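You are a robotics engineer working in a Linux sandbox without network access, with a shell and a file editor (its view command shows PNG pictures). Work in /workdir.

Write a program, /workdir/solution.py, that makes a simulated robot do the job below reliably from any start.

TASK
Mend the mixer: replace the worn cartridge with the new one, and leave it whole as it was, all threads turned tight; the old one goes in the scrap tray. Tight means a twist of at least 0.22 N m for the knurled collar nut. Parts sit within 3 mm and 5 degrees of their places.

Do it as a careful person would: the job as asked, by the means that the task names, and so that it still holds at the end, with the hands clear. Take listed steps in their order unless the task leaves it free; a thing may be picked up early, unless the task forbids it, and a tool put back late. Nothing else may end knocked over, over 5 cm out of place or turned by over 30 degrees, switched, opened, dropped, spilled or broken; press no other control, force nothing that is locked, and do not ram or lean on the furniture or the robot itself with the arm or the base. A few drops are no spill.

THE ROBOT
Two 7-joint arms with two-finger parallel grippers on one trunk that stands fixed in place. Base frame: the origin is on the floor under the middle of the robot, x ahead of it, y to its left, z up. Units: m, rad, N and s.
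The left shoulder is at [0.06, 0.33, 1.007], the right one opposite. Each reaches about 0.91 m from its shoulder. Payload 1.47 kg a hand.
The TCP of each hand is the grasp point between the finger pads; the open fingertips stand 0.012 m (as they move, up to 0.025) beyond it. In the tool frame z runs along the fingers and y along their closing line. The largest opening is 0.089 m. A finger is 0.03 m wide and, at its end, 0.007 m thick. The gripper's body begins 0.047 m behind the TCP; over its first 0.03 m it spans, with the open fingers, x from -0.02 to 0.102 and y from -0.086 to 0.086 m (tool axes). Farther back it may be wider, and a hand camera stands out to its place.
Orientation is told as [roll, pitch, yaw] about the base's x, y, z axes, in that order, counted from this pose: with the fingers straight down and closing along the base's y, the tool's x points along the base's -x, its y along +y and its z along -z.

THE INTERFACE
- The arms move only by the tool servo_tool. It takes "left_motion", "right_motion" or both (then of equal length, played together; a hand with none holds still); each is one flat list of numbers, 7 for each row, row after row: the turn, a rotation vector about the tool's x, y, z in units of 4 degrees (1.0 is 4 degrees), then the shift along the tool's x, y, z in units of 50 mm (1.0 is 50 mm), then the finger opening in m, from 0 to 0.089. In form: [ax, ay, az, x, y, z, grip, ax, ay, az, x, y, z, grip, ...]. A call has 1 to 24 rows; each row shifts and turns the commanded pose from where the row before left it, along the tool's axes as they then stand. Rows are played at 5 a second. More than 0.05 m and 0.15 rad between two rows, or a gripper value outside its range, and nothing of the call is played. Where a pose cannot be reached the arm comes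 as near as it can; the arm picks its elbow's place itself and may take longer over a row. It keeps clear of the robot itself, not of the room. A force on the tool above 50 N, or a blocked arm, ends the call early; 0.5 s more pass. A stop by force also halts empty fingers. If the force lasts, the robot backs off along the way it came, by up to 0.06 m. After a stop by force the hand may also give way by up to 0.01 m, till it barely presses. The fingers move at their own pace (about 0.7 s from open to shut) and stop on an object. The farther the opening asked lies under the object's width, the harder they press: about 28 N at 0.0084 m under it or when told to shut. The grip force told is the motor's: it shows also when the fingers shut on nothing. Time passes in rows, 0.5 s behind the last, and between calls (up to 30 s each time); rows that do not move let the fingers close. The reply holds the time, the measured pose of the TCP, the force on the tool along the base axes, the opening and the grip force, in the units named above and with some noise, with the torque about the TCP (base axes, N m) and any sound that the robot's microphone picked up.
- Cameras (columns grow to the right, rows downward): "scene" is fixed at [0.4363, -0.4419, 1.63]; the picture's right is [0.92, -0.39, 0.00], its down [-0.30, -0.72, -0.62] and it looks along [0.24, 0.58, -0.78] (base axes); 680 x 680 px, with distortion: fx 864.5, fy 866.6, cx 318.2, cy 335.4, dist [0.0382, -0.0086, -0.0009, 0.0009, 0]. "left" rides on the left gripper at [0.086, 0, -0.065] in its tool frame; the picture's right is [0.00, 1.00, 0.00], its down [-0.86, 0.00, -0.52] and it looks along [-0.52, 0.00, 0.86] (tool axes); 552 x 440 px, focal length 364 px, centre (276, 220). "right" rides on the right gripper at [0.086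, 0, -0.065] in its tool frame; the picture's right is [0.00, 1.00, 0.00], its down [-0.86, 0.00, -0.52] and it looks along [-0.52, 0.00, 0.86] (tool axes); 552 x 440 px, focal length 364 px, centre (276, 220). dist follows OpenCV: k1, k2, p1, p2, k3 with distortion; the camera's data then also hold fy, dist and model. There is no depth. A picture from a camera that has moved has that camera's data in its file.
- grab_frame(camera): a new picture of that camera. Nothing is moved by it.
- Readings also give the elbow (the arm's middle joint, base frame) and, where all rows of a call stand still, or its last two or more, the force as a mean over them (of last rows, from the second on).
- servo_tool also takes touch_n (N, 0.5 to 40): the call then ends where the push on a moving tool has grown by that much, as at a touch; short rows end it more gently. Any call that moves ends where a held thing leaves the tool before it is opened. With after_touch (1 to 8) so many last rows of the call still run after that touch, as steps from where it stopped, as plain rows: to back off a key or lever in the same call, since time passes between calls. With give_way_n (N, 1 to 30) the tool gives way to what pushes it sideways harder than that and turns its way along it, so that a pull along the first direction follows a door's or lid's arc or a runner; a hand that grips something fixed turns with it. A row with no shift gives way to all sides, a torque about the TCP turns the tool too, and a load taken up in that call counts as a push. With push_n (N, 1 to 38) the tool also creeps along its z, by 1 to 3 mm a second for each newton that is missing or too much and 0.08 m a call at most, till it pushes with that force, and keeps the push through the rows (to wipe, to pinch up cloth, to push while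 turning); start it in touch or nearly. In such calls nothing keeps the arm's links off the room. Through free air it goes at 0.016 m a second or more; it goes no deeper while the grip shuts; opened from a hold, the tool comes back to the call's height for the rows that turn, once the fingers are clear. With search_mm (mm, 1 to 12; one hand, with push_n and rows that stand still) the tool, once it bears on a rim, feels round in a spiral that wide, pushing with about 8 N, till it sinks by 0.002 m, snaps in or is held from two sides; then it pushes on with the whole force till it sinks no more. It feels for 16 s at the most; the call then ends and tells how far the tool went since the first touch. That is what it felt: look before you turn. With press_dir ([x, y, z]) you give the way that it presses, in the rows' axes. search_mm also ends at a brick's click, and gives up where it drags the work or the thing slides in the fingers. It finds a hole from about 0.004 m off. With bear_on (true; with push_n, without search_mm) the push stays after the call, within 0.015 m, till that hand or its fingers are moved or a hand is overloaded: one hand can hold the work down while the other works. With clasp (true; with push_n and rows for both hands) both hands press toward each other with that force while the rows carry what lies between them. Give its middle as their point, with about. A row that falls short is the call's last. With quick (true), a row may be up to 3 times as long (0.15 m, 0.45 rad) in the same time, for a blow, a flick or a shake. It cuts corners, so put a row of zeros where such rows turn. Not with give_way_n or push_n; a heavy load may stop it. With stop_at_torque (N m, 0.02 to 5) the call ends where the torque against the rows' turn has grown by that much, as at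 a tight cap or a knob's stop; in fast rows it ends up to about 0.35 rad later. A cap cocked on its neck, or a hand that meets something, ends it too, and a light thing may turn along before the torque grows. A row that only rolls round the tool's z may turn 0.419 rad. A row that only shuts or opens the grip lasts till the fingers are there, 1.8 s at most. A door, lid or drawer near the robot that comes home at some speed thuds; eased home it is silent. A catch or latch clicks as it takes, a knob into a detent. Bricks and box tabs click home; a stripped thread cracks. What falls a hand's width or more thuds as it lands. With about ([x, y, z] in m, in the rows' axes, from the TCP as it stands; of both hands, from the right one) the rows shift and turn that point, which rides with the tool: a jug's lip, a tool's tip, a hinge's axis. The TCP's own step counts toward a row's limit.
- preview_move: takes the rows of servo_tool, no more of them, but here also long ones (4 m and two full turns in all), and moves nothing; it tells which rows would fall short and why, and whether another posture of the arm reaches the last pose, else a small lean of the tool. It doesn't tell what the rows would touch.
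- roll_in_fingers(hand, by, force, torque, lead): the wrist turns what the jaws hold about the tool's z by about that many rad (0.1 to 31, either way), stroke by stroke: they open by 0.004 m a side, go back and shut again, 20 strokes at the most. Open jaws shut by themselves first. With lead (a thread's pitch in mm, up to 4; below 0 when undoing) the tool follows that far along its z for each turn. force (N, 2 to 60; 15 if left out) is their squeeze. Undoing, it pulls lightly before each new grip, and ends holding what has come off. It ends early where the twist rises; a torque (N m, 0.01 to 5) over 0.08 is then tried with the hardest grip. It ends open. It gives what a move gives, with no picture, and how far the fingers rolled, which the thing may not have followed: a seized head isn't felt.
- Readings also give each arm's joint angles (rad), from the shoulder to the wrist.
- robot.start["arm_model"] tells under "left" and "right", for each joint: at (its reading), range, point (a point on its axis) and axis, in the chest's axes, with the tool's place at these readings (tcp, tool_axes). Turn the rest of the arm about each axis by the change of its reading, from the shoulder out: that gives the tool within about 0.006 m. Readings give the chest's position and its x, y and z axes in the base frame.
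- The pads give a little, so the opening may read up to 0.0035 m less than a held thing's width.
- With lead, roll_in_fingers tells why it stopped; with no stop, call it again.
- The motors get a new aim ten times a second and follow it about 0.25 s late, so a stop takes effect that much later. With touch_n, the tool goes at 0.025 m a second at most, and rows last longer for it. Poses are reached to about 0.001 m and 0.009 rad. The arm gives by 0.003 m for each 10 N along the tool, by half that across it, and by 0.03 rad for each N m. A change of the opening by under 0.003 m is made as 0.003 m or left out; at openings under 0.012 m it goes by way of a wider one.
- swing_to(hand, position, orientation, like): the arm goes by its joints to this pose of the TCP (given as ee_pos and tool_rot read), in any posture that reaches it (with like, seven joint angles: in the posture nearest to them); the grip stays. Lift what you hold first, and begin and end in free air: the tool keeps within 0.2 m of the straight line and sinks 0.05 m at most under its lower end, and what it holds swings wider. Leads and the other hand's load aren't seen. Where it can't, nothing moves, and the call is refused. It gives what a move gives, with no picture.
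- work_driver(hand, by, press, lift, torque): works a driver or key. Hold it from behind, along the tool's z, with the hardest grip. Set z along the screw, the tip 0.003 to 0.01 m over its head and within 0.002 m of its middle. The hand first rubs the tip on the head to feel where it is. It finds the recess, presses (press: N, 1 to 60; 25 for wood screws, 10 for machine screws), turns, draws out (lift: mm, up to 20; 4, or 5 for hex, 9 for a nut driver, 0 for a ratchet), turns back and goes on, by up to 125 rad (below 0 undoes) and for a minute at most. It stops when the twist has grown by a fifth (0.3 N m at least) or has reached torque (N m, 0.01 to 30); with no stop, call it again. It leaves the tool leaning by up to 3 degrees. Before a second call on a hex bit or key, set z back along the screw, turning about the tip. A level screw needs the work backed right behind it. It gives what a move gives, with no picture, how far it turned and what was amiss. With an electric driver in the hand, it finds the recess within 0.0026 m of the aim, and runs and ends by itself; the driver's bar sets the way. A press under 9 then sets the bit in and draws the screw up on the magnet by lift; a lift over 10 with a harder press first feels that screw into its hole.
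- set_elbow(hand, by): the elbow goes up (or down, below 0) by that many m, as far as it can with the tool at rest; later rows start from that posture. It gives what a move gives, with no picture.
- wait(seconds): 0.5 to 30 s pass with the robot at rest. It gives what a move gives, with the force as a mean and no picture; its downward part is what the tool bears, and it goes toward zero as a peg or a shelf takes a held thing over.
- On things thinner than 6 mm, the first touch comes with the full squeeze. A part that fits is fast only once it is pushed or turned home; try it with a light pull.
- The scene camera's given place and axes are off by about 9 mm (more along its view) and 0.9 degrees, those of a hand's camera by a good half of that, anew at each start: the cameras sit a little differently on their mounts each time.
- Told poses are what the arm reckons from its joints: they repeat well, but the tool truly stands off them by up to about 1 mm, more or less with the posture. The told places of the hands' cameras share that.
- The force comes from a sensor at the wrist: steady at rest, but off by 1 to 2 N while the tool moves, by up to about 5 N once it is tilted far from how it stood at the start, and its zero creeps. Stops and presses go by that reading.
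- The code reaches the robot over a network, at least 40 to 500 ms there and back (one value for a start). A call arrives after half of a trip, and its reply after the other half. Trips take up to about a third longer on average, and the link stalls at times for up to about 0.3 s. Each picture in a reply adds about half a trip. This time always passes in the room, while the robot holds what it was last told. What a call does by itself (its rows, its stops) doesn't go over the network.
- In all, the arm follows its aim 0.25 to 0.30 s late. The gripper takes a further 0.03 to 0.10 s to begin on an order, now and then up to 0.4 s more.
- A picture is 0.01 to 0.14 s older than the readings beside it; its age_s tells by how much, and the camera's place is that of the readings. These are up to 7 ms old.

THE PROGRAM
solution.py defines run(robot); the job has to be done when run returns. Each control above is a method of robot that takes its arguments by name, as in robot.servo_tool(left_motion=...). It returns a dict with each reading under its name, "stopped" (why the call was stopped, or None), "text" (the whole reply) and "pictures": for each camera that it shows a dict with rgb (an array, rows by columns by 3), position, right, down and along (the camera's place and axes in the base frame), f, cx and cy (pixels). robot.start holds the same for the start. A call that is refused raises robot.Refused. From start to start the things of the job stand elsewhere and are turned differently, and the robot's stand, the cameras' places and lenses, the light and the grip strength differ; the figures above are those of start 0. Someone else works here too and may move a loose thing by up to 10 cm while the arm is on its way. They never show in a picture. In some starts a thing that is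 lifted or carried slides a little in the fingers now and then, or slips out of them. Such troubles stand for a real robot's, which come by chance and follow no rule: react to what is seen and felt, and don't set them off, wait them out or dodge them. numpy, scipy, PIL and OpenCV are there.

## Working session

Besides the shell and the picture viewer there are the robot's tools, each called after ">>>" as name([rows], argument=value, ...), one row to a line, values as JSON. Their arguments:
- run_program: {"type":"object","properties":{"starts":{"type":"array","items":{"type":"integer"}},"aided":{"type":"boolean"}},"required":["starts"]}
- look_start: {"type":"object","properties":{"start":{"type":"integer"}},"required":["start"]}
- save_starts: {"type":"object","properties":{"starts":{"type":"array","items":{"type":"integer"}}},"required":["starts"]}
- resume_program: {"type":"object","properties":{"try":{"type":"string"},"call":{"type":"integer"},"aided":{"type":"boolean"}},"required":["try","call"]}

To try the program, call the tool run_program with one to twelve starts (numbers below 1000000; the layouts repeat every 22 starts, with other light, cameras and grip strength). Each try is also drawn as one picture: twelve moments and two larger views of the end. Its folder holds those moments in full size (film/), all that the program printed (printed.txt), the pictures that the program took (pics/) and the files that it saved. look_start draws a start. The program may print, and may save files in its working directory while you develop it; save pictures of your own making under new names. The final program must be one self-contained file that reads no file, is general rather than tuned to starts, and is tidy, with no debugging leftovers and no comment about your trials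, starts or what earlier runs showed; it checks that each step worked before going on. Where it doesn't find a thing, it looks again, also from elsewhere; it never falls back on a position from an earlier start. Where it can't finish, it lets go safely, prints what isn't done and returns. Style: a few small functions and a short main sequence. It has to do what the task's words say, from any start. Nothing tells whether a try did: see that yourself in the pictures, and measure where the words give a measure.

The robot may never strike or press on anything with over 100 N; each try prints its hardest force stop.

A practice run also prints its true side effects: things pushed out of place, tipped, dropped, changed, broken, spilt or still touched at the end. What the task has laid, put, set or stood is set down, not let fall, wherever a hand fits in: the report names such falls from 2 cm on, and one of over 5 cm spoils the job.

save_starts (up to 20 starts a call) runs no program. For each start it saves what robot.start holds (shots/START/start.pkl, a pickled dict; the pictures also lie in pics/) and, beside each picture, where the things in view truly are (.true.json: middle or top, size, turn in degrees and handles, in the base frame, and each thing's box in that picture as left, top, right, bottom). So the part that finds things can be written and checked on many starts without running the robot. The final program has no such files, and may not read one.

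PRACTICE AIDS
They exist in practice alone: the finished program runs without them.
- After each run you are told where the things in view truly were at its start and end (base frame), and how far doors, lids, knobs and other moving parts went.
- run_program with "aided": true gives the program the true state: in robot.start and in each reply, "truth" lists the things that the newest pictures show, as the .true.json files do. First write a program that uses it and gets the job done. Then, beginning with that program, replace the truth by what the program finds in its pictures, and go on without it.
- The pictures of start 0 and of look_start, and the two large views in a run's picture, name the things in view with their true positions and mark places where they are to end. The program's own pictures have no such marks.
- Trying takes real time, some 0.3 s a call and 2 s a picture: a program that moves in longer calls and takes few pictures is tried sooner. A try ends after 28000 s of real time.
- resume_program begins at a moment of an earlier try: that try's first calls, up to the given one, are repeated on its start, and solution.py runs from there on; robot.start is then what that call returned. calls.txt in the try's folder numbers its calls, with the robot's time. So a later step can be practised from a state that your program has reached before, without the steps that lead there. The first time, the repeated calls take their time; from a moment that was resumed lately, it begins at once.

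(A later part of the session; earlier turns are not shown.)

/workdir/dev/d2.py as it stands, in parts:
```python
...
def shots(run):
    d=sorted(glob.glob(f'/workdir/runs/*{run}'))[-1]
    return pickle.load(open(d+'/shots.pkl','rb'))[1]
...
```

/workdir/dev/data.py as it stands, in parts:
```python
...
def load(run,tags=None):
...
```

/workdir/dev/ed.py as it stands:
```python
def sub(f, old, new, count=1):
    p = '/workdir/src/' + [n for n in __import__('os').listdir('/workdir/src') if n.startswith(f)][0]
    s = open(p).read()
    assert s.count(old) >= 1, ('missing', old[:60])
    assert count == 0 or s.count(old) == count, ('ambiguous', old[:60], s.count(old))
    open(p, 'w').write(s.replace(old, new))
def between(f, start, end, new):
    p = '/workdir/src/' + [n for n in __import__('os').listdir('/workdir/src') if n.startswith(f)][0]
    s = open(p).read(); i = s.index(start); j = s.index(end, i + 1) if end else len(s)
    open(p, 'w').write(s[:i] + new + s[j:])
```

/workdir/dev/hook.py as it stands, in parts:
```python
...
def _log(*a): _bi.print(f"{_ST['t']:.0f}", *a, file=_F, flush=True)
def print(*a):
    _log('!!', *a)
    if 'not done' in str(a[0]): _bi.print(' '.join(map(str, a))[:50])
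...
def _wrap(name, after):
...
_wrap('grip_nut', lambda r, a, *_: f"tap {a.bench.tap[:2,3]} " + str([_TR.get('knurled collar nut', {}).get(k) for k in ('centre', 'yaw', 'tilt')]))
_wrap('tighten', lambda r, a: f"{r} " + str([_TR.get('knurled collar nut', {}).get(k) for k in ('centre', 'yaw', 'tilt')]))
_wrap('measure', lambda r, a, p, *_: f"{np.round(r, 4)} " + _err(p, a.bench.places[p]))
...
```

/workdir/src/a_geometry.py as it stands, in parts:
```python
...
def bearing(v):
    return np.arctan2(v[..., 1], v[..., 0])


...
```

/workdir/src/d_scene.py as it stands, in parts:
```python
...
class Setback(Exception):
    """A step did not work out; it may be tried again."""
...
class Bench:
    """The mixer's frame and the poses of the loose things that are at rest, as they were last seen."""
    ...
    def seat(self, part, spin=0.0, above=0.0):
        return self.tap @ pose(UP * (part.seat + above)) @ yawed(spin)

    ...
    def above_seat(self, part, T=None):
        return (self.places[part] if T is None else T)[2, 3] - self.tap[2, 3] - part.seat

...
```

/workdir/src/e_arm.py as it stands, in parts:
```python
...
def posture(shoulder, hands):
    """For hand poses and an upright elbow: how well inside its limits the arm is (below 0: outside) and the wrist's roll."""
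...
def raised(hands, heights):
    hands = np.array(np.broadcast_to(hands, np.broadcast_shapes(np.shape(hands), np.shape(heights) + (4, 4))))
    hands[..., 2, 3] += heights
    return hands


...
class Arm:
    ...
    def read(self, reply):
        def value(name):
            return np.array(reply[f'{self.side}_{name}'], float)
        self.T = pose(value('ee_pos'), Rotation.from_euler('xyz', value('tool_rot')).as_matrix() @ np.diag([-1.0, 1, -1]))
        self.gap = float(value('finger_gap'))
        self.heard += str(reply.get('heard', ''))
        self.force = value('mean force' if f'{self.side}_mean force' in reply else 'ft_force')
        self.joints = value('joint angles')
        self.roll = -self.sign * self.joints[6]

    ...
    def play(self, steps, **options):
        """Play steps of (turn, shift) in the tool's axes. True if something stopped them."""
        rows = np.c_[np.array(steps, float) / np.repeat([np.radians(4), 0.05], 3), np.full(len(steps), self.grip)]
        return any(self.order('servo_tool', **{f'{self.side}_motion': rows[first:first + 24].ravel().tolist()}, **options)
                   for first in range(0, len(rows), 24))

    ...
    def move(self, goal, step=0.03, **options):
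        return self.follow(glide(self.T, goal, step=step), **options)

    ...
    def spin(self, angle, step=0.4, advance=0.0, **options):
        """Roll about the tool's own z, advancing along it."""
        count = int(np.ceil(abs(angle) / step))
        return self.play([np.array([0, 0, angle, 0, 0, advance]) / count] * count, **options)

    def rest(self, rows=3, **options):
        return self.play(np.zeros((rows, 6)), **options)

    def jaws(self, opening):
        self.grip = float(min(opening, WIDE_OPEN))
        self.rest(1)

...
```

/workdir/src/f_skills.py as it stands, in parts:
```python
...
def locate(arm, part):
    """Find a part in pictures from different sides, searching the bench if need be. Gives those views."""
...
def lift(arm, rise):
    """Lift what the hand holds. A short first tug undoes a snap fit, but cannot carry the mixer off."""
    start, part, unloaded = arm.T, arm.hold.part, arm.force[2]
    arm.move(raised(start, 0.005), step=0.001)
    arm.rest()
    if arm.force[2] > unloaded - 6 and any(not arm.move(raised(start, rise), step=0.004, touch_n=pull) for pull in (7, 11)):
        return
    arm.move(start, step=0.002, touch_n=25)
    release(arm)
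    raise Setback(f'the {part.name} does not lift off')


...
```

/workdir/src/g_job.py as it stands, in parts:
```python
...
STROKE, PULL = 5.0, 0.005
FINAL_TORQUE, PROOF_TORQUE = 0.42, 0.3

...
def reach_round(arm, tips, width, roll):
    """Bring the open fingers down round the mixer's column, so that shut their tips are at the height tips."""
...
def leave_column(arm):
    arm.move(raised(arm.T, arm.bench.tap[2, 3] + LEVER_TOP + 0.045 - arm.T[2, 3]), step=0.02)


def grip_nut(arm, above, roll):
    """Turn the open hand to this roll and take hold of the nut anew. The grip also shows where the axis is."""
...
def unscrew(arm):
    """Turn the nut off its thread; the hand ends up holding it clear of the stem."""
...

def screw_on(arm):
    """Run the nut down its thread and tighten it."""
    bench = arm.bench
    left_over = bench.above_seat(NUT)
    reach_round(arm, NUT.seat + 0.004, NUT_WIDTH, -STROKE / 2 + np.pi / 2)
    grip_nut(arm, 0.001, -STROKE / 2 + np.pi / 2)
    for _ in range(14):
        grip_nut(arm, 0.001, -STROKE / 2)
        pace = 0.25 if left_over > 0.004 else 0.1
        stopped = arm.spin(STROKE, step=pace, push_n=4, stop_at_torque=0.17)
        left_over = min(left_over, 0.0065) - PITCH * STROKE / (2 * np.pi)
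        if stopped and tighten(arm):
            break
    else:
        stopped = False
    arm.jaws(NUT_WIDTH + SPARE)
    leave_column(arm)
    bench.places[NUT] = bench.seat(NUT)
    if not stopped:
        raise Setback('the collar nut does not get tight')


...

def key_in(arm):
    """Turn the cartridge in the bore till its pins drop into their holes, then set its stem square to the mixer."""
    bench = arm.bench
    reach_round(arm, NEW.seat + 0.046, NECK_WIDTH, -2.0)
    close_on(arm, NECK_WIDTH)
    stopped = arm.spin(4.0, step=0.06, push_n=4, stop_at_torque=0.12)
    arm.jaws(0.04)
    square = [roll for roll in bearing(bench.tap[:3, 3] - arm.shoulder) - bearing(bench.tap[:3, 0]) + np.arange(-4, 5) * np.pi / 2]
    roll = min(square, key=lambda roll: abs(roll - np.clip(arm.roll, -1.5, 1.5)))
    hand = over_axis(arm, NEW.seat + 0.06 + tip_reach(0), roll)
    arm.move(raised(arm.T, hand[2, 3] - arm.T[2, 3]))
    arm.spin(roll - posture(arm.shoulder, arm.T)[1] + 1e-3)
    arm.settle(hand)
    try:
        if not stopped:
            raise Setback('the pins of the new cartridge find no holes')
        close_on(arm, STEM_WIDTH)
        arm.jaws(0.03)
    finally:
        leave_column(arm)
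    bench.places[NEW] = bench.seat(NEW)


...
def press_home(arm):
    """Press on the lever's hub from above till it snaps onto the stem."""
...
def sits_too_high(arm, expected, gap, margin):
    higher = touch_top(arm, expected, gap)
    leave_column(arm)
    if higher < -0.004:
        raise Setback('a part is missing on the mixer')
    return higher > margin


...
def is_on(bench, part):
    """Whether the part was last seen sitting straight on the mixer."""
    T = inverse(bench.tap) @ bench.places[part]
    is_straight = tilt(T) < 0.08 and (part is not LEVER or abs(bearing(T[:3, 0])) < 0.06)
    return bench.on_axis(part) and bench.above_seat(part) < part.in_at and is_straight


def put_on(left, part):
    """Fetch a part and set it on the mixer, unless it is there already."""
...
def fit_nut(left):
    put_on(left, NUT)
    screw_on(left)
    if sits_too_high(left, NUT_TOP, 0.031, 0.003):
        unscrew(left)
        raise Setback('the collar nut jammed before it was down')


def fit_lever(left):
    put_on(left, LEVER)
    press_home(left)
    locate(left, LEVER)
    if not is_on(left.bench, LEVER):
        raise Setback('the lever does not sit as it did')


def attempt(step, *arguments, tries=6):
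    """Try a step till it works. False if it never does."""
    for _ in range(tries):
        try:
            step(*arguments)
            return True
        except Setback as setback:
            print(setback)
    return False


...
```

>>> resume_program(try="031_start75", call=49, aided=true)

```text
start 75: the program ran to its end; ended at 100 s after 11 calls; force stops 0; side effects: tap lever is still touched; picture: runs/034_start75/film.png
truly, at the start (base frame, m): new cartridge middle [0.585, 0.43, 0.777], turned -129.0 degrees; knurled collar nut middle [0.68, 0.17, 0.884], turned -90.0 degrees; tap lever middle [0.644, 0.17, 0.921], turned -90.0 degrees; scrap tray inside top [0.755, -0.062, 0.756], turned -90.0 degrees
truly, at the end (base frame, m): new cartridge middle [0.585, 0.43, 0.777], turned -129.0 degrees; knurled collar nut middle [0.68, 0.17, 0.884], turned -90.0 degrees; tap lever middle [0.645, 0.17, 0.93], turned -90.0 degrees; worn cartridge middle [0.68, 0.17, 0.889], turned -90.0 degrees; scrap tray inside top [0.755, -0.062, 0.756], turned -90.0 degrees; mixer tap middle [0.68, 0.126, 0.819], turned -90.0 degrees; tap kit board middle [0.715, 0.17, 0.751], turned -90.0 degrees; scrap tray middle [0.755, -0.062, 0.766], turned -90.0 degrees; tap leaflet middle [1.002, 0.097, 0.873], turned -99.0 degrees
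0.9240/0.921:3 ['left_mean force', 'right_mean force']
0.9240/0.921:1 0.9240/0.921:-2 0.9240/0.921:-4 0.9300/0.926:-5 pop 0.9284/0.925:-1 0.9294/0.926:-1 0.9305/0.927:-1 0.9313/0.928:-1 0.9324/0.929:-1 0.9337/0.93:-1
```

```bash
cd /workdir; dev/lg 031_start86 150 | grep "grip_nut\|tighten" | tail -8; awk '$2>690 && $2<742' runs/031_start86/calls.txt | tr '\n' ';' | sed 's/servo_tool//g; s/ s / /g'; cat > solution.py <<'E'
import numpy as np
def run(robot):
    def step(deg):
        r = step.r = robot.servo_tool(left_motion=[0,0,deg/4,0,0,0,0]+[0]*7)
        t = [t for t in r['truth'] if 'nut' in t['name']][0]
        return f"{t['yaw']:.0f}:{r['left_ft_torque'][2]:.2f}" + (' '+str(r['heard']) if r.get('heard') else '')
    print(step(0), step.r['left_finger_force'], step.r['left_finger_gap'])
    print('on ', *[step(1.5) for _ in range(30)])
    print('off', *[step(-0.5) for _ in range(16)])
E
```

```text
674 grip_nut[38] tap [0.68 0.071] [[0.68, 0.07, 0.886], 113.0, 0] 
696 grip_nut[38] tap [0.6801 0.0709] [[0.68, 0.07, 0.885], -173.0, 0] 
709 grip_nut[38] tap [0.6801 0.0708] [[0.68, 0.07, 0.885], 176.0, 0] 
712 tighten[38] False [[0.68, 0.07, 0.885], 176.0, 0] 
723 grip_nut[38] tap [0.6801 0.0708] [[0.68, 0.07, 0.885], 176.0, 0] 
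731 grip_nut[38] tap [0.6802 0.0709] [[0.68, 0.07, 0.885], 177.0, 0] 
739 grip_nut[38] tap [0.6802 0.0709] [[0.68, 0.07, 0.885], 176.0, 0] 
740 tighten[38] True [[0.68, 0.07, 0.885], 176.0, 0] 
361 690.1 ;362 691.2 ;363 692.7 ;364 694.5 ;365 696.0 ;366 699.8 ;367 701.1 ;368 702.2 ;369 703.2 ;370 704.2 ;371 705.7 ;372 707.6 ;373 709.1 ;374 712.3 ;375 713.6 ;376 717.1 ;377 718.3 ;378 719.7 ;379 721.6 ;380 723.0 ;381 724.2 ;382 725.4 ;383 726.5 ;384 728.0 ;385 729.8 ;386 731.3 ;387 732.6 ;388 733.9 ;389 735.4 ;390 737.6 ;391 739.0 ;392 740.3 ;393 741.6 ;
```

>>> resume_program(try="031_start86", call=373, aided=true)

```text
start 86: the program ran to its end; ended at 769 s after 47 calls; force stops 0; side effects: tap collar is still touched; picture: runs/035_start86/film.png
truly, at the start (base frame, m): new cartridge middle [0.569, 0.221, 0.777], turned 58.0 degrees; knurled collar nut middle [0.68, 0.07, 0.884], turned -90.0 degrees; tap lever middle [0.644, 0.07, 0.921], turned -90.0 degrees; scrap tray inside top [0.755, -0.162, 0.756], turned -90.0 degrees
truly, at the end (base frame, m): new cartridge middle [0.68, 0.07, 0.889], turned 89.0 degrees; knurled collar nut middle [0.68, 0.07, 0.885], turned -178.0 degrees; tap lever middle [0.62, 0.43, 0.762], turned -45.0 degrees; mixer tap middle [0.68, 0.026, 0.819], turned -90.0 degrees; tap kit board middle [0.715, 0.07, 0.751], turned -90.0 degrees; scrap tray middle [0.755, -0.162, 0.766], turned -90.0 degrees; tap leaflet middle [0.988, 0.06, 0.873], turned -82.0 degrees
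176:0.21 27.4 0.0507
on  176:0.38 176:0.34 176:0.33 176:0.30 176:0.24 176:0.18 176:0.17 176:0.47 176:0.43 176:0.72 176:0.64 176:0.65 176:0.52 176:0.50 176:0.48 176:0.44 176:0.39 176:0.38 176:0.33 176:0.25 176:0.20 176:0.17 176:0.36 176:0.53 176:0.59 176:0.64 176:0.66 176:0.53 176:0.50 176:0.46
off 176:0.33 176:0.03 176:-0.26 177:-0.28 177:-0.29 178:-0.30 178:-0.29 179:-0.30 179:-0.30 180:-0.30 -180:-0.29 -179:-0.27 -179:-0.30 -178:-0.30 -178:-0.26 -178:-0.29
```

```bash
cd /workdir; cat > /tmp/e.py <<'E'
exec(open('/workdir/dev/ed.py').read())
sub('e',"        self.joints = value('joint angles')\n","        self.torque, self.joints = value('ft_torque'), value('joint angles')\n")
sub('g','FINAL_TORQUE, PROOF_TORQUE = 0.42, 0.3','SNUG_TORQUE, FINAL_TORQUE = 0.17, 0.38')
between('g','def screw_on(arm):','def key_in(arm):','''def twist(arm, step, most, torque):
    """Roll the upright hand in small steps till the gripped thing resists with this torque. False if it never does."""
    for _ in range(round(most / step)):
        arm.spin(step)
        if np.sign(step) * arm.torque[2] > torque:
            return True
    return False


def tighten(arm):
    """Turn the nut on to the final torque. None if it gets no harder; False if it then has play backward."""
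    grip_nut(arm, 0.001, min(posture(arm.shoulder, arm.T)[1], STROKE / 2 - 0.9))
    return twist(arm, -0.008, -0.08, 0.1) if twist(arm, 0.02, 0.9, FINAL_TORQUE) else None


def screw_on(arm):
    """Run the nut down its thread and tighten it. True if it ends tight."""
    left_over, is_tight = arm.bench.above_seat(NUT), None
    reach_round(arm, NUT.seat + 0.004, NUT_WIDTH, -STROKE / 2 + np.pi / 2)
    grip_nut(arm, 0.001, -STROKE / 2 + np.pi / 2)
    for _ in range(12):
        grip_nut(arm, 0.001, -STROKE / 2)
        if arm.spin(STROKE, step=0.25 if left_over > 0.004 else 0.1, push_n=4, stop_at_torque=SNUG_TORQUE):
            is_tight = tighten(arm)
        if is_tight is not None:
            break
        left_over = min(left_over, 0.0065) - PITCH * STROKE / (2 * np.pi)
    arm.jaws(NUT_WIDTH + SPARE)
    leave_column(arm)
    arm.bench.places[NUT] = arm.bench.seat(NUT)
    return bool(is_tight)


''')
sub('g','''    screw_on(left)
    if sits_too_high(left, NUT_TOP, 0.031, 0.003):
        unscrew(left)
        raise Setback('the collar nut jammed before it was down')''','''    if not screw_on(left) or sits_too_high(left, NUT_TOP, 0.031, 0.003):
        unscrew(left)
        raise Setback('the collar nut did not run true on its thread and was taken off again')''')
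sub('f','''    arm.move(raised(start, 0.005), step=0.001)
    arm.rest()
    if arm.force[2] > unloaded - 6 and''','''    arm.move(raised(start, 0.007), step=0.001)
    arm.rest()
    if arm.force[2] > min(unloaded, 0) - 6 and''')
E
python3 /tmp/e.py
cat > dev/nut.py <<'E'

def _run(robot):
    S = _pk.load(open('/workdir/runs/031_start75/shots.pkl', 'rb'))[1][47]
    P = {p.name: p for p in (LEVER, NUT, NEW, WORN, TRAY)}
    bench = Bench(1.007); bench.tap = S['tap']; bench.places = {P[k]: v for k, v in S['places'].items()}; bench.untouched = set()
    bench.places[NUT] = bench.seat(NUT, above=0.007)
    st = _pk.load(open(sorted(__import__('glob').glob('/workdir/shots/*/start.pkl'))[0], 'rb'))
    for k in st: robot.start.setdefault(k, st[k])
    left = Arm(robot, 'left', bench); left.mount = S['mount']; left.partner = left; left.grip = left.gap
    _log(attempt(fit_nut, left))
E
sed -i "s/^_wrap('tighten'/_wrap('twist', lambda r, a, *_: f'{r} {a.torque[2]:.2f} ' + str(_TR.get('knurled collar nut', {}).get('yaw')))\n_wrap('tighten'/" dev/hook.py
dev/build dev/nut.py; awk '$2>590 && $2<606' runs/031_start75/calls.txt | tr '\n' ';'
```

```text
1663 solution.py
370 591.7 s servo_tool;371 592.5 s servo_tool;372 592.5 s grab_frame;373 593.7 s servo_tool;374 594.9 s servo_tool;375 597.7 s servo_tool;376 598.5 s servo_tool;377 602.3 s servo_tool;378 603.1 s servo_tool;379 604.0 s servo_tool;380 604.8 s servo_tool;
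```

>>> resume_program(try="031_start75", call=374, aided=true)

```text
start 75: the program ran to its end; ended at 1068 s after 284 calls; force stops 0; side effects: tap worn was dropped, not set down; picture: runs/036_start75/film.png
truly, at the start (base frame, m): new cartridge middle [0.585, 0.43, 0.777], turned -129.0 degrees; knurled collar nut middle [0.68, 0.17, 0.884], turned -90.0 degrees; tap lever middle [0.644, 0.17, 0.921], turned -90.0 degrees; scrap tray inside top [0.755, -0.062, 0.756], turned -90.0 degrees
truly, at the end (base frame, m): new cartridge middle [0.681, 0.17, 0.889], turned 87.0 degrees; knurled collar nut middle [0.68, 0.17, 0.885], turned -48.0 degrees; tap lever middle [0.671, 0.529, 0.762], turned -15.0 degrees; worn cartridge middle [0.779, -0.077, 0.779], turned -112.0 degrees; scrap tray inside top [0.755, -0.062, 0.756], turned -90.0 degrees; mixer tap middle [0.68, 0.126, 0.819], turned -90.0 degrees; tap kit board middle [0.715, 0.17, 0.751], turned -90.0 degrees; scrap tray middle [0.755, -0.062, 0.766], turned -90.0 degrees; tap leaflet middle [1.002, 0.097, 0.873], turned -99.0 degrees
```

```bash
cd /workdir; dev/lg "" 130 | grep -v inspect | sed 's/tap \[[^]]*\]//'
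```

```text
818 locate[34] collar true [0.667, 0.177, 0.912] y-175 t52 err [ 11.2 -4.5 -31.9] y-41 t9 sup [0.09, 0.2, 0.07, 0.22] cpu47.7
847 take[35] l p[0.6796 0.172 0.9609] lean2 roll0.07/0.10 g0.0516 
860 ~ heard: thud 
862 release[38] l p[0.6744 0.1736 0.9248] lean11 roll0.17/0.22 g0.0643 
875 !! the fingers closed to 42 mm instead of 51 mm
882 locate[40] collar true [0.532, 0.174, 0.752] y-11 t0 err [1. 0.5 0.9] y-90 t2 sup [0.47, 0.74] 
902 take[41] l p[0.534 0.1738 0.7885] lean9 roll-2.31/-2.41 g0.0504 
919 release[44] l p[0.6809 0.1638 0.9412] lean11 roll-1.94/-2.02 g0.0643 
934 grip_nut[44]  [[0.68, 0.17, 0.891], -27.0, 0] 
942 grip_nut[44]  [[0.68, 0.17, 0.891], -27.0, 0] 
957 grip_nut[44]  [[0.68, 0.17, 0.89], 46.0, 0] 
973 grip_nut[44]  [[0.68, 0.17, 0.888], 120.0, 0] 
986 grip_nut[44]  [[0.68, 0.17, 0.887], -167.0, 0] 
1009 grip_nut[44]  [[0.68, 0.17, 0.886], -94.0, 0] 
1031 grip_nut[44]  [[0.68, 0.17, 0.885], -19.0, 0] 
1037 grip_nut[44]  [[0.68, 0.17, 0.885], -20.0, 0] 
1057 twist[44] True 0.46 -48.0 
1060 twist[44] True -0.23 -48.0 
1060 tighten[44] True [[0.68, 0.17, 0.885], -48.0, 0] 
1067 touch_top[44] 0.158 -0.5 tapz 0.7397 abs -0.8 
1068 True
1068 END cpu 55
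```

```bash
cd /workdir; cat > dev/window.py <<'E'

_seats = seats; _W = []
def seats(bench, part):
    if part is NUT and not _W:
        if NUT in bench.places:
            off = np.radians(_TR['knurled collar nut']['yaw']) - bearing(bench.places[NUT][:3, 0])
            want = [152, 143, 136][int(bench.tap[0, 3] * 1e6) % 3]
            _log('want', want)
            _ST['goal'] = [bench.seat(NUT, np.radians(want) - off - bearing(bench.tap[:3, 0]), part.let_go_at)]
        else:
            _W.append(1)
        return _ST['goal']
    return _seats(bench, part)
E
dev/build dev/window.py
```

```text
1666 solution.py
```

>>> run_program(starts=[87,88,89,90], aided=true)

```text
start 87: the program ran to its end; ended at 1127 s after 549 calls; force stops 0; side effects: none; picture: runs/037_start87/film.png
truly, at the start (base frame, m): new cartridge middle [0.627, 0.232, 0.789], turned 93.0 degrees; knurled collar nut middle [0.68, 0.07, 0.884], turned -90.0 degrees; tap lever middle [0.644, 0.07, 0.921], turned -90.0 degrees; scrap tray inside top [0.755, -0.162, 0.756], turned -90.0 degrees
truly, at the end (base frame, m): knurled collar nut middle [0.68, 0.07, 0.885], turned 132.0 degrees; tap lever middle [0.644, 0.072, 0.921], turned -92.0 degrees; worn cartridge middle [0.759, -0.161, 0.793], turned -90.0 degrees; scrap tray inside top [0.755, -0.162, 0.756], turned -90.0 degrees

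start 88: the program ran to its end; ended at 758 s after 434 calls; force stops 0; side effects: none; picture: runs/037_start88/film.png
truly, at the start (base frame, m): new cartridge middle [0.575, 0.206, 0.777], turned -23.0 degrees; knurled collar nut middle [0.68, 0.12, 0.884], turned -90.0 degrees; tap lever middle [0.644, 0.12, 0.921], turned -90.0 degrees; scrap tray inside top [0.755, -0.112, 0.756], turned -90.0 degrees
truly, at the end (base frame, m): knurled collar nut middle [0.68, 0.12, 0.885], turned 132.0 degrees; tap lever middle [0.644, 0.121, 0.921], turned -91.0 degrees; worn cartridge middle [0.756, -0.111, 0.793], turned -120.0 degrees

start 89: the program ran to its end; ended at 821 s after 490 calls; force stops 0; side effects: none; picture: runs/037_start89/film.png
truly, at the start (base frame, m): new cartridge middle [0.556, 0.276, 0.758], turned -93.0 degrees; knurled collar nut middle [0.68, 0.07, 0.884], turned -90.0 degrees; tap lever middle [0.644, 0.07, 0.921], turned -90.0 degrees; scrap tray inside top [0.755, -0.162, 0.756], turned -90.0 degrees
truly, at the end (base frame, m): knurled collar nut middle [0.681, 0.07, 0.885], turned 132.0 degrees; tap lever middle [0.645, 0.071, 0.921], turned -91.0 degrees; worn cartridge middle [0.759, -0.162, 0.793], turned -105.0 degrees; scrap tray inside top [0.755, -0.162, 0.756], turned -90.0 degrees

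start 90: the program ran to its end; ended at 807 s after 450 calls; force stops 0; side effects: none; picture: runs/037_start90/film.png
truly, at the start (base frame, m): new cartridge middle [0.681, 0.233, 0.789], turned 108.0 degrees; knurled collar nut middle [0.68, 0.07, 0.884], turned -90.0 degrees; tap lever middle [0.644, 0.07, 0.921], turned -90.0 degrees; scrap tray inside top [0.755, -0.162, 0.756], turned -90.0 degrees
truly, at the end (base frame, m): knurled collar nut middle [0.681, 0.07, 0.885], turned 132.0 degrees; tap lever middle [0.645, 0.069, 0.921], turned -89.0 degrees; worn cartridge middle [0.758, -0.161, 0.793], turned -90.0 degrees; scrap tray inside top [0.755, -0.162, 0.756], turned -90.0 degrees
```

```bash
cd /workdir; cat > dev/nuts <<'E'
#!/bin/bash
for d in /workdir/runs/$1*; do echo -n "$(basename $d): "; grep -h "grip_nut\|twist\[\|key_in\|want\|!!" $d/log.txt | sed 's/.*key_in.*/KEY/; s/.*grip_nut.*, 0\.\([0-9]*\)\], \(-\?[0-9]*\)\.0, \([0-9]*\).*/\2/; s/.*twist.*\] \(T\|F\)[a-z]* \([-0-9.]*\) \(-\?[0-9]*\)\.0.*/\1(\2)\3/; s/^[0-9]* !! \(.*\)/<\1>/' | tr '\n' ' ' | sed 's/-90 -90 -16. 12. [45]. -2. -[0-9]* //' ; echo; done
E
chmod +x dev/nuts; dev/nuts 037
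```

```text
037_start87: <the lever slipped out of the fingers> KEY 550 want 143 <the fingers closed to 0 mm instead of 51 mm> 583 want 143 143 143 -143 -69 4 77 150 132 T(0.44)132 T(-0.23)132 <the lever does not sit as it did> <the lever does not lift off> <the lever does not lift off> 
037_start88: KEY 474 want 136 140 140 -146 -73 1 75 148 137 T(0.48)132 T(-0.25)132 
037_start89: <the collar nut slipped out of the fingers> -171 -172 <the fingers met something on their way to the new cartridge> KEY 551 want 143 142 142 -144 -70 4 77 151 132 T(0.47)132 T(-0.23)132 
037_start90: KEY 508 want 136 137 137 -150 -76 -3 71 143 138 T(0.48)132 T(-0.20)132 
```

```bash
cd /workdir; dev/lg 037_start88 150 | grep "grip_nut\|twist" | tail -5; awk '$2>655 && $2<690' runs/037_start88/calls.txt | tr '\n' ';' | sed 's/servo_tool//g; s/ s / /g'; dev/lg 037_start87 170 | grep -v "inspect\|grip_nut" | sed -n '/twist/,$p;/closed to 0/{p}' ; dev/lg 037_start87 170 | grep -B4 "closed to 0"; cat > solution.py <<'E'
import numpy as np
def run(robot):
    def step(deg):
        r = step.r = robot.servo_tool(left_motion=[0,0,deg/4,0,0,0,0]+[0]*7)
        t = [t for t in r['truth'] if 'nut' in t['name']][0]
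        return f"{t['yaw']:.0f}:{r['left_ft_torque'][2]:.2f}" + (' '+str(r['heard']) if r.get('heard') else '')
    print(step(0), step.r['left_finger_force'], step.r['left_finger_gap'])
    print('on ', *[step(1.5) for _ in range(13)])
    print('off', *[step(-1) for _ in range(20)], *[step(-3) for _ in range(12)])
    print('on ', *[step(3) for _ in range(20)])
E
```

```text
618 grip_nut[34] tap [0.68 0.1197] [[0.68, 0.12, 0.886], 75.0, 0] 
643 grip_nut[34] tap [0.6799 0.1196] [[0.68, 0.12, 0.885], 148.0, 0] 
654 grip_nut[34] tap [0.68 0.1197] [[0.68, 0.12, 0.885], 137.0, 0] 
660 twist[34] True 0.48 132.0 
663 twist[34] True -0.25 132.0 
370 655.6 ;371 656.6 ;372 657.5 ;373 658.5 ;374 659.4 ;375 660.4 ;376 661.3 ;377 662.3 ;378 663.3 ;379 664.4 ;380 666.2 ;381 667.7 ;382 669.1 ;383 670.0 ;384 672.9 ;385 674.5 ;386 678.1 ;387 680.2 ;388 681.2 ;389 681.5 grab_frame;390 686.0 ;391 687.0 ;392 687.2 grab_frame;572 !! the fingers closed to 0 mm instead of 51 mm
799 twist[37] True 0.44 132.0 
804 twist[37] True -0.23 132.0 
804 tighten[37] True [[0.68, 0.07, 0.885], 132.0, 0] 
818 touch_top[37] 0.158 -0.1 tapz 0.7393 abs -0.8 
833 locate[39] lever true [0.622, 0.436, 0.762] y-56 t0 err [ 0. 0.9 -1.8] y-56 t1 sup [0.49, 0.48] 
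858 take[40] l p[0.6512 0.4574 0.7844] lean1 roll-0.29/-0.39 g0.0480 
889 search 9s [-0.0044, 0.0008, 0.0014] : it sank and bears again, or is held from two sides
895 release[44] l p[0.6724 0.0714 0.98 ] lean3 roll-0.38/-0.38 g0.0624 
906 touch_top[44] 0.194 1.2 tapz 0.7393 abs 0.5 
910 ~ heard: snap 
911 press_home[44] [[0.644, 0.073, 0.921], -94.0, 0] 
926 locate[46] lever true [0.644, 0.073, 0.921] y-94 t0 err [ 0.3 1.1 -0.3] y-94 t1 sup [0.4, 0.34] cpu2.7
926 !! the lever does not sit as it did
940 locate[48] lever true [0.644, 0.073, 0.921] y-94 t0 err [-0.6 0.4 1. ] y-94 t1 sup [0.27, 0.47] cpu2.7
977 release[49] l p[0.6677 0.071 0.9981] lean11 roll-0.39/-0.39 g0.0624 
977 !! the lever does not lift off
990 locate[51] lever true [0.644, 0.073, 0.921] y-94 t0 err [-0.2 1.4 0.3] y-94 t2 sup [0.37, 0.39] cpu4.5
1024 release[52] l p[0.666 0.0729 0.9971] lean12 roll-0.35/-0.36 g0.0624 
1024 !! the lever does not lift off
1037 locate[54] lever true [0.644, 0.073, 0.921] y-94 t0 err [-0.9 2.3 0.9] y-95 t7 sup [0.33, 0.24] cpu2.2
1056 ~ heard: pop 
1064 take[55] l p[0.6797 0.071 0.9628] lean11 roll0.40/0.43 g0.0477 
1082 search 6s [-0.0023, 0.0004, -0.0122] : it sank and bears again, or is held from two sides
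1088 release[59] l p[0.6699 0.0776 0.9917] lean11 roll0.33/0.35 g0.0621 
1100 touch_top[59] 0.194 1.1 tapz 0.7393 abs 0.4 
1103 ~ heard: snap 
1104 press_home[59] [[0.644, 0.072, 0.921], -92.0, 0] 
1118 locate[61] lever true [0.644, 0.072, 0.921] y-92 t0 err [ 0. 0.4 -2.4] y-91 t1 sup [0.29, 0.45] cpu2.5
1127 END cpu 48
525 key_in[28] [[0.68, 0.071, 0.889], -88.0, 0] 
535 touch_top[28] 0.186 -0.0 tapz 0.7393 abs -0.7 
550 locate[30] collar true [0.719, 0.53, 0.752] y-141 t0 err [-0.7 1.5 0.3] y-60 t1 sup [0.6, 0.61] 
550 want 143
572 !! the fingers closed to 0 mm instead of 51 mm
```

>>> resume_program(try="037_start88", call=369, aided=true)

```text
start 88: the program ran to its end; ended at 732 s after 66 calls; force stops 0; side effects: tap collar is still touched; picture: runs/038_start88/film.png
truly, at the start (base frame, m): new cartridge middle [0.575, 0.206, 0.777], turned -23.0 degrees; knurled collar nut middle [0.68, 0.12, 0.884], turned -90.0 degrees; tap lever middle [0.644, 0.12, 0.921], turned -90.0 degrees; scrap tray inside top [0.755, -0.112, 0.756], turned -90.0 degrees
truly, at the end (base frame, m): new cartridge middle [0.68, 0.119, 0.889], turned -91.0 degrees; knurled collar nut middle [0.68, 0.12, 0.885], turned 132.0 degrees; tap lever middle [0.62, 0.479, 0.762], turned -59.0 degrees; worn cartridge middle [0.756, -0.111, 0.793], turned -120.0 degrees; scrap tray inside top [0.755, -0.112, 0.756], turned -90.0 degrees; mixer tap middle [0.68, 0.076, 0.819], turned -90.0 degrees; tap kit board middle [0.715, 0.12, 0.751], turned -90.0 degrees; scrap tray middle [0.755, -0.112, 0.766], turned -90.0 degrees; tap leaflet middle [1.009, 0.139, 0.873], turned -83.0 degrees
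136:0.01 27.9 0.0505
on  135:0.02 133:0.02 132:0.13 132:0.28 132:0.52 132:0.59 132:0.80 132:0.65 132:0.55 132:0.51 132:0.48 132:0.41 132:0.33
off 132:-0.19 133:-0.04 134:-0.05 135:-0.04 136:-0.04 137:-0.01 138:0.00 139:-0.06 140:-0.04 141:-0.05 142:-0.03 143:-0.02 144:0.00 145:-0.06 146:0.00 147:0.01 148:0.00 149:-0.04 150:-0.02 151:-0.04 154:0.01 157:-0.05 160:-0.14 163:-0.09 166:-0.06 169:-0.02 172:-0.05 175:-0.02 178:-0.03 -179:-0.03 -176:-0.05 -173:-0.04
on  -176:0.02 -179:0.02 178:0.01 175:0.00 173:0.02 169:0.02 167:-0.01 163:0.05 161:0.07 157:0.03 154:0.02 151:-0.02 148:0.02 145:0.00 142:0.02 139:-0.01 137:0.01 133:-0.01 132:0.36 132:0.28
```

```bash
cd /workdir; cat > /tmp/e.py <<'E'
exec(open('/workdir/dev/ed.py').read())
between('g','def twist(arm','def key_in(arm):','''def twist_home(arm):
    """Turn the gripped nut on in small steps till it resists with the final torque. False if it never does."""
    for _ in range(45):
        arm.spin(0.02)
        if arm.torque[2] > FINAL_TORQUE:
            return True
    return False


def drags(arm):
    """Ease the gripped nut back a little: one that is well seated drags, one that has jumped its thread runs free."""
    arm.spin(-0.06, step=0.01)
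    felt = []
    for _ in range(3):
        arm.spin(-0.008)
        felt.append(-arm.torque[2])
    return np.mean(felt) > 0.11


def screw_on(arm):
    """Run the nut down its thread and tighten it. True if it ends tight."""
    left_over, is_tight = arm.bench.above_seat(NUT), False
    reach_round(arm, NUT.seat + 0.004, NUT_WIDTH, -STROKE / 2 + np.pi / 2)
    grip_nut(arm, 0.001, -STROKE / 2 + np.pi / 2)
    for _ in range(12):
        grip_nut(arm, 0.001, -STROKE / 2)
        if arm.spin(STROKE, step=0.25 if left_over > 0.004 else 0.1, push_n=4, stop_at_torque=SNUG_TORQUE):
            grip_nut(arm, 0.001, min(posture(arm.shoulder, arm.T)[1], STROKE / 2 - 1.2))
            if twist_home(arm):
                is_tight = drags(arm) and twist_home(arm)
                break
        left_over = min(left_over, 0.0065) - PITCH * STROKE / (2 * np.pi)
    arm.jaws(NUT_WIDTH + SPARE)
    leave_column(arm)
    arm.bench.places[NUT] = arm.bench.seat(NUT)
    return is_tight


''')
between('g','def fit_lever(left):','def attempt(','''def check_lever(left):
    locate(left, LEVER)
    if not is_on(left.bench, LEVER):
        raise Setback('the lever does not sit as it did')


def fit_lever(left):
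    put_on(left, LEVER)
    check_lever(left)
    press_home(left)
    check_lever(left)


''')
s=open('/workdir/dev/hook.py').read()
s=s.replace("_wrap('twist', ","_wrap('drags', lambda r, a, *_: f'{r} {a.torque[2]:.2f} ' + str(_TR.get('knurled collar nut', {}).get('yaw')))\n_wrap('twist_home', ")
open('/workdir/dev/hook.py','w').write(s)
E
python3 /tmp/e.py; sed -i 's/twist\\\[/twist_home\\[\\|drags\\[/; s/s\/\.\*twist\.\*/s\/.*\\[[0-9]*/' dev/nuts; cat dev/nuts; sed -i 's/\[152, 143, 136\]/[156, 146, 131]/' dev/window.py; dev/build dev/window.py
```

```text
#!/bin/bash
for d in /workdir/runs/$1*; do echo -n "$(basename $d): "; grep -h "grip_nut\|twist_home\[\|drags\[\|key_in\|want\|!!" $d/log.txt | sed 's/.*key_in.*/KEY/; s/.*grip_nut.*, 0\.\([0-9]*\)\], \(-\?[0-9]*\)\.0, \([0-9]*\).*/\2/; s/.*\[[0-9]*\] \(T\|F\)[a-z]* \([-0-9.]*\) \(-\?[0-9]*\)\.0.*/\1(\2)\3/; s/^[0-9]* !! \(.*\)/<\1>/' | tr '\n' ' ' | sed 's/-90 -90 -16. 12. [45]. -2. -[0-9]* //' ; echo; done
1677 solution.py
```

>>> run_program(starts=[91,92,93,94,95,96], aided=true)

```text
start 91: the program ran to its end; ended at 1632 s after 936 calls; force stops 0; side effects: none; picture: runs/039_start91/film.png
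truly, at the start (base frame, m): new cartridge middle [0.572, 0.121, 0.777], turned 122.0 degrees; knurled collar nut middle [0.68, 0.07, 0.884], turned -90.0 degrees; tap lever middle [0.644, 0.07, 0.921], turned -90.0 degrees; scrap tray inside top [0.755, -0.162, 0.756], turned -90.0 degrees
truly, at the end (base frame, m): new cartridge middle [0.68, 0.071, 0.889], turned 90.0 degrees; knurled collar nut middle [0.726, 0.5, 0.752], turned -159.0 degrees; tap lever middle [0.62, 0.428, 0.762], turned -43.0 degrees; worn cartridge middle [0.758, -0.164, 0.793], turned -90.0 degrees; scrap tray inside top [0.755, -0.162, 0.756], turned -90.0 degrees
not done: tightening the collar nut, refitting the

start 92: the program ran to its end; ended at 1547 s after 902 calls; force stops 0; side effects: tap cartridge on the floor; picture: runs/039_start92/film.png
truly, at the start (base frame, m): new cartridge middle [0.561, 0.371, 0.757], turned 94.0 degrees; knurled collar nut middle [0.68, 0.12, 0.884], turned -90.0 degrees; tap lever middle [0.644, 0.12, 0.921], turned -90.0 degrees; scrap tray inside top [0.755, -0.112, 0.756], turned -90.0 degrees
truly, at the end (base frame, m): knurled collar nut middle [0.721, 0.58, 0.752], turned 159.0 degrees; tap lever middle [0.621, 0.481, 0.762], turned -60.0 degrees; worn cartridge middle [0.756, -0.111, 0.793], turned -120.0 degrees; scrap tray inside top [0.755, -0.112, 0.756], turned -90.0 degrees
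truly, parts that move: laser bracket slides from 0 (shut) to 160 (open) mm: -0 at the start, -0 to -0 on the way, -0 at the end
not done: fitting the new cartridge, tightening th

start 93: the program ran to its end; ended at 2972 s after 1035 calls; force stops 0; side effects: none; picture: runs/039_start93/film.png
truly, at the start (base frame, m): new cartridge middle [0.57, 0.207, 0.777], turned 88.0 degrees; knurled collar nut middle [0.68, 0.07, 0.884], turned -90.0 degrees; tap lever middle [0.644, 0.07, 0.921], turned -90.0 degrees; scrap tray inside top [0.755, -0.162, 0.756], turned -90.0 degrees
truly, at the end (base frame, m): tap lever middle [0.617, 0.435, 0.758], turned -12.0 degrees; worn cartridge middle [0.76, -0.162, 0.793], turned -90.0 degrees; scrap tray inside top [0.756, -0.162, 0.756], turned -90.0 degrees
not done: refitting the lever

start 94: the program ran to its end; ended at 1036 s after 662 calls; force stops 0; side effects: none; picture: runs/039_start94/film.png
truly, at the start (base frame, m): new cartridge middle [0.574, 0.312, 0.757], turned 79.0 degrees; knurled collar nut middle [0.68, 0.07, 0.884], turned -90.0 degrees; tap lever middle [0.644, 0.07, 0.921], turned -90.0 degrees; scrap tray inside top [0.755, -0.162, 0.756], turned -90.0 degrees
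truly, at the end (base frame, m): knurled collar nut middle [0.68, 0.07, 0.885], turned 40.0 degrees; tap lever middle [0.644, 0.071, 0.921], turned -91.0 degrees; worn cartridge middle [0.758, -0.161, 0.793], turned -105.0 degrees; scrap tray inside top [0.755, -0.162, 0.756], turned -90.0 degrees

start 95: the program ran to its end; ended at 1137 s after 637 calls; force stops 0; side effects: none; picture: runs/039_start95/film.png
truly, at the start (base frame, m): new cartridge middle [0.579, 0.266, 0.777], turned 152.0 degrees; knurled collar nut middle [0.68, 0.12, 0.884], turned -90.0 degrees; tap lever middle [0.644, 0.12, 0.921], turned -90.0 degrees; scrap tray inside top [0.755, -0.112, 0.756], turned -90.0 degrees; mixer tap middle [0.68, 0.076, 0.819], turned -90.0 degrees
truly, at the end (base frame, m): knurled collar nut middle [0.681, 0.12, 0.885], turned 44.0 degrees; tap lever middle [0.645, 0.12, 0.921], turned -90.0 degrees

start 96: the program ran to its end; ended at 1481 s after 933 calls; force stops 0; side effects: none; picture: runs/039_start96/film.png
truly, at the start (base frame, m): new cartridge middle [0.576, 0.379, 0.757], turned -79.0 degrees; knurled collar nut middle [0.68, 0.17, 0.884], turned -90.0 degrees; tap lever middle [0.644, 0.17, 0.921], turned -90.0 degrees; scrap tray inside top [0.755, -0.062, 0.756], turned -90.0 degrees
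truly, at the end (base frame, m): knurled collar nut middle [0.62, 0.631, 0.752], turned -155.0 degrees; tap lever middle [0.621, 0.529, 0.762], turned -60.0 degrees
not done: tightening the collar nut, refitting the
```

```bash
cd /workdir; dev/nuts 039
```

```text
039_start91: KEY 476 want 131 <the fingers closed to 0 mm instead of 51 mm> 501 want 131 131 131 -155 -82 -8 66 139 135 T(0.40)130 F(-0.01)133 134 134 61 -13 -86 -159 128 <the collar nut did not run true on its thread and was taken off again> <the collar nut slipped out of the fingers> 37 37 112 -175 -102 -28 46 42 T(0.72)12 F(0.03)15 15 15 -58 -132 155 82 8 <the collar nut did not run true on its thread and was taken off again> -100 -100 -26 47 120 -166 -92 -108 T(0.55)-108 F(-0.03)-105 -105 -106 180 106 33 -41 -114 <the collar nut did not run true on its thread and was taken off again> <the collar nut slipped out of the fingers> <not done: tightening the collar nut, refitting the lever> 
039_start92: <the new cartridge slipped out of the fingers> <the new cartridge is nowhere to be seen> <the new cartridge is nowhere to be seen> <the new cartridge is nowhere to be seen> <the new cartridge is nowhere to be seen> <the new cartridge is nowhere to be seen> <the new cartridge is nowhere to be seen> <the new cartridge is nowhere to be seen> <the new cartridge is nowhere to be seen> <the new cartridge is nowhere to be seen> <the new cartridge is nowhere to be seen> <the new cartridge is nowhere to be seen> <the new cartridge is nowhere to be seen> <the new cartridge is nowhere to be seen> <the new cartridge is nowhere to be seen> <the new cartridge is nowhere to be seen> <not done: fitting the new cartridge, tightening the collar nut, refitting the lever> 
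039_start93: <the lever slipped out of the fingers> KEY 936 want 131 130 130 -157 -84 -10 64 137 133 T(0.48)128 T(-0.30)131 T(0.44)128 <the lever cannot be taken as it lies> <the lever is nowhere to be seen> <the lever does not sit as it did> <the lever slipped out of the fingers> <the lever slipped out of the fingers> <the lever does not go in> <the lever does not go in> <not done: refitting the lever> 
039_start94: KEY 442 want 146 146 146 -141 -67 7 80 154 132 T(0.71)132 F(0.02)136 136 136 62 -11 -84 -158 129 <the collar nut did not run true on its thread and was taken off again> <the fingers closed to 0 mm instead of 51 mm> 42 42 115 -172 -98 -24 50 49 T(0.50)40 T(-0.27)41 T(0.51)40 
039_start95: KEY 465 want 131 134 134 -153 -80 -6 68 141 135 T(0.41)132 F(-0.04)136 136 136 63 -10 -83 -157 129 <the collar nut did not run true on its thread and was taken off again> 46 46 119 -167 -94 -20 54 53 T(0.46)44 T(-0.31)48 T(0.43)44 
039_start96: KEY 438 want 146 146 146 -140 -67 7 81 154 136 T(0.54)132 F(0.02)136 136 136 63 -11 -84 -158 129 <the collar nut did not run true on its thread and was taken off again> 38 38 111 -175 -102 -29 45 47 T(0.69)12 F(-0.02)16 16 15 -61 -134 152 78 5 <the collar nut did not run true on its thread and was taken off again> <the collar nut slipped out of the fingers> <the collar nut slipped out of the fingers> <the fingers closed to 0 mm instead of 51 mm> -97 -97 -24 50 123 -164 -90 -105 T(0.74)-108 F(-0.05)-105 -104 -104 -178 109 35 -38 -111 <the collar nut did not run true on its thread and was taken off again> <not done: tightening the collar nut, refitting the lever> 
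```

```bash
cd /workdir; dev/lg 031_start76 150 | grep "grip_nut" | head -2; awk '$2>128 && $2<150' runs/031_start76/calls.txt | tr '\n' ';' | sed 's/servo_tool//g; s/ s / /g'; cat > solution.py <<'E'
import numpy as np
def run(robot):
    def step(deg):
        r = step.r = robot.servo_tool(left_motion=[0,0,deg/4,0,0,0,0]+[0]*7)
        t = [t for t in r['truth'] if 'nut' in t['name']][0]
        return f"{t['yaw']:.0f}:{100*r['left_ft_torque'][2]:.0f}" + (' '+str(r['heard']) if r.get('heard') else '')
    print(step(0), step.r['left_finger_force'], step.r['left_finger_gap'])
    print('off', *[step(-1) for _ in range(5)], *[step(-3) for _ in range(12)], *[step(-10) for _ in range(23)])
    print('on ', *[step(10) for _ in range(23)], *[step(3) for _ in range(24)])
    print('off', *[step(-2) for _ in range(20)])
E
```

```text
136 grip_nut[11] tap [0.68 0.1722] [[0.68, 0.17, 0.884], -90.0, 0] 
146 grip_nut[11] tap [0.6801 0.172 ] [[0.68, 0.17, 0.884], -90.0, 0] 
65 130.0 ;66 130.9 ;67 132.3 ;68 134.2 ;69 135.6 ;70 136.7 ;71 138.3 ;72 139.3 ;73 140.4 ;74 141.3 ;75 142.7 ;76 144.6 ;77 146.0 ;78 149.3 ;
```

>>> resume_program(try="031_start76", call=77, aided=true)

```text
start 76: the program ran to its end; ended at 272 s after 108 calls; force stops 0; side effects: tap collar is still touched; picture: runs/040_start76/film.png
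truly, at the start (base frame, m): new cartridge middle [0.672, 0.337, 0.789], turned -8.0 degrees; knurled collar nut middle [0.68, 0.17, 0.884], turned -90.0 degrees; tap lever middle [0.644, 0.17, 0.921], turned -90.0 degrees; scrap tray inside top [0.755, -0.062, 0.756], turned -90.0 degrees
truly, at the end (base frame, m): new cartridge middle [0.672, 0.337, 0.789], turned -9.0 degrees; knurled collar nut middle [0.68, 0.17, 0.885], turned 171.0 degrees; tap lever middle [0.62, 0.531, 0.762], turned -61.0 degrees; worn cartridge middle [0.68, 0.17, 0.889], turned -90.0 degrees; scrap tray inside top [0.755, -0.062, 0.756], turned -90.0 degrees; mixer tap middle [0.68, 0.127, 0.819], turned -90.0 degrees; tap kit board middle [0.715, 0.17, 0.751], turned -90.0 degrees; scrap tray middle [0.755, -0.062, 0.766], turned -90.0 degrees; tap leaflet middle [1.007, 0.128, 0.873], turned -88.0 degrees
-90:-1 28.0 0.0507
off -89:-6 -88:-6 -88:-10 -86:-9 -86:-11 -83:-1 -79:-5 -76:0 -74:-25 -71:-30 -68:-31 -65:-29 -62:-29 -59:-30 -56:-27 -53:-31 -50:-31 -40:-4 -30:-2 -20:-20 -10:-31 0:-31 10:-31 20:0 30:-4 40:-30 50:-29 59:-31 69:-30 80:-3 90:-1 100:-24 110:-31 119:-30 129:-27 139:-3 149:-3 159:-6 169:-8 179:-3
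on  170:6 160:17 149:2 139:2 132:43 132:34 132:45 132:17 132:56 132:24 132:66 132:35 132:66 132:38 132:16 132:49 132:24 132:49 132:26 132:68 132:34 132:57 132:40 132:38 132:24 132:21 132:64 132:69 132:51 132:49 132:39 132:32 132:21 132:45 132:67 132:67 132:52 132:46 132:33 132:26 132:24 132:53 132:68 132:55 132:46 132:43 132:34
off 133:2 135:2 137:-2 139:-5 141:0 143:-5 145:0 147:-3 149:1 151:3 153:-3 156:2 157:-4 159:-17 161:-16 163:-13 165:-11 167:-9 169:-7 171:-4
```

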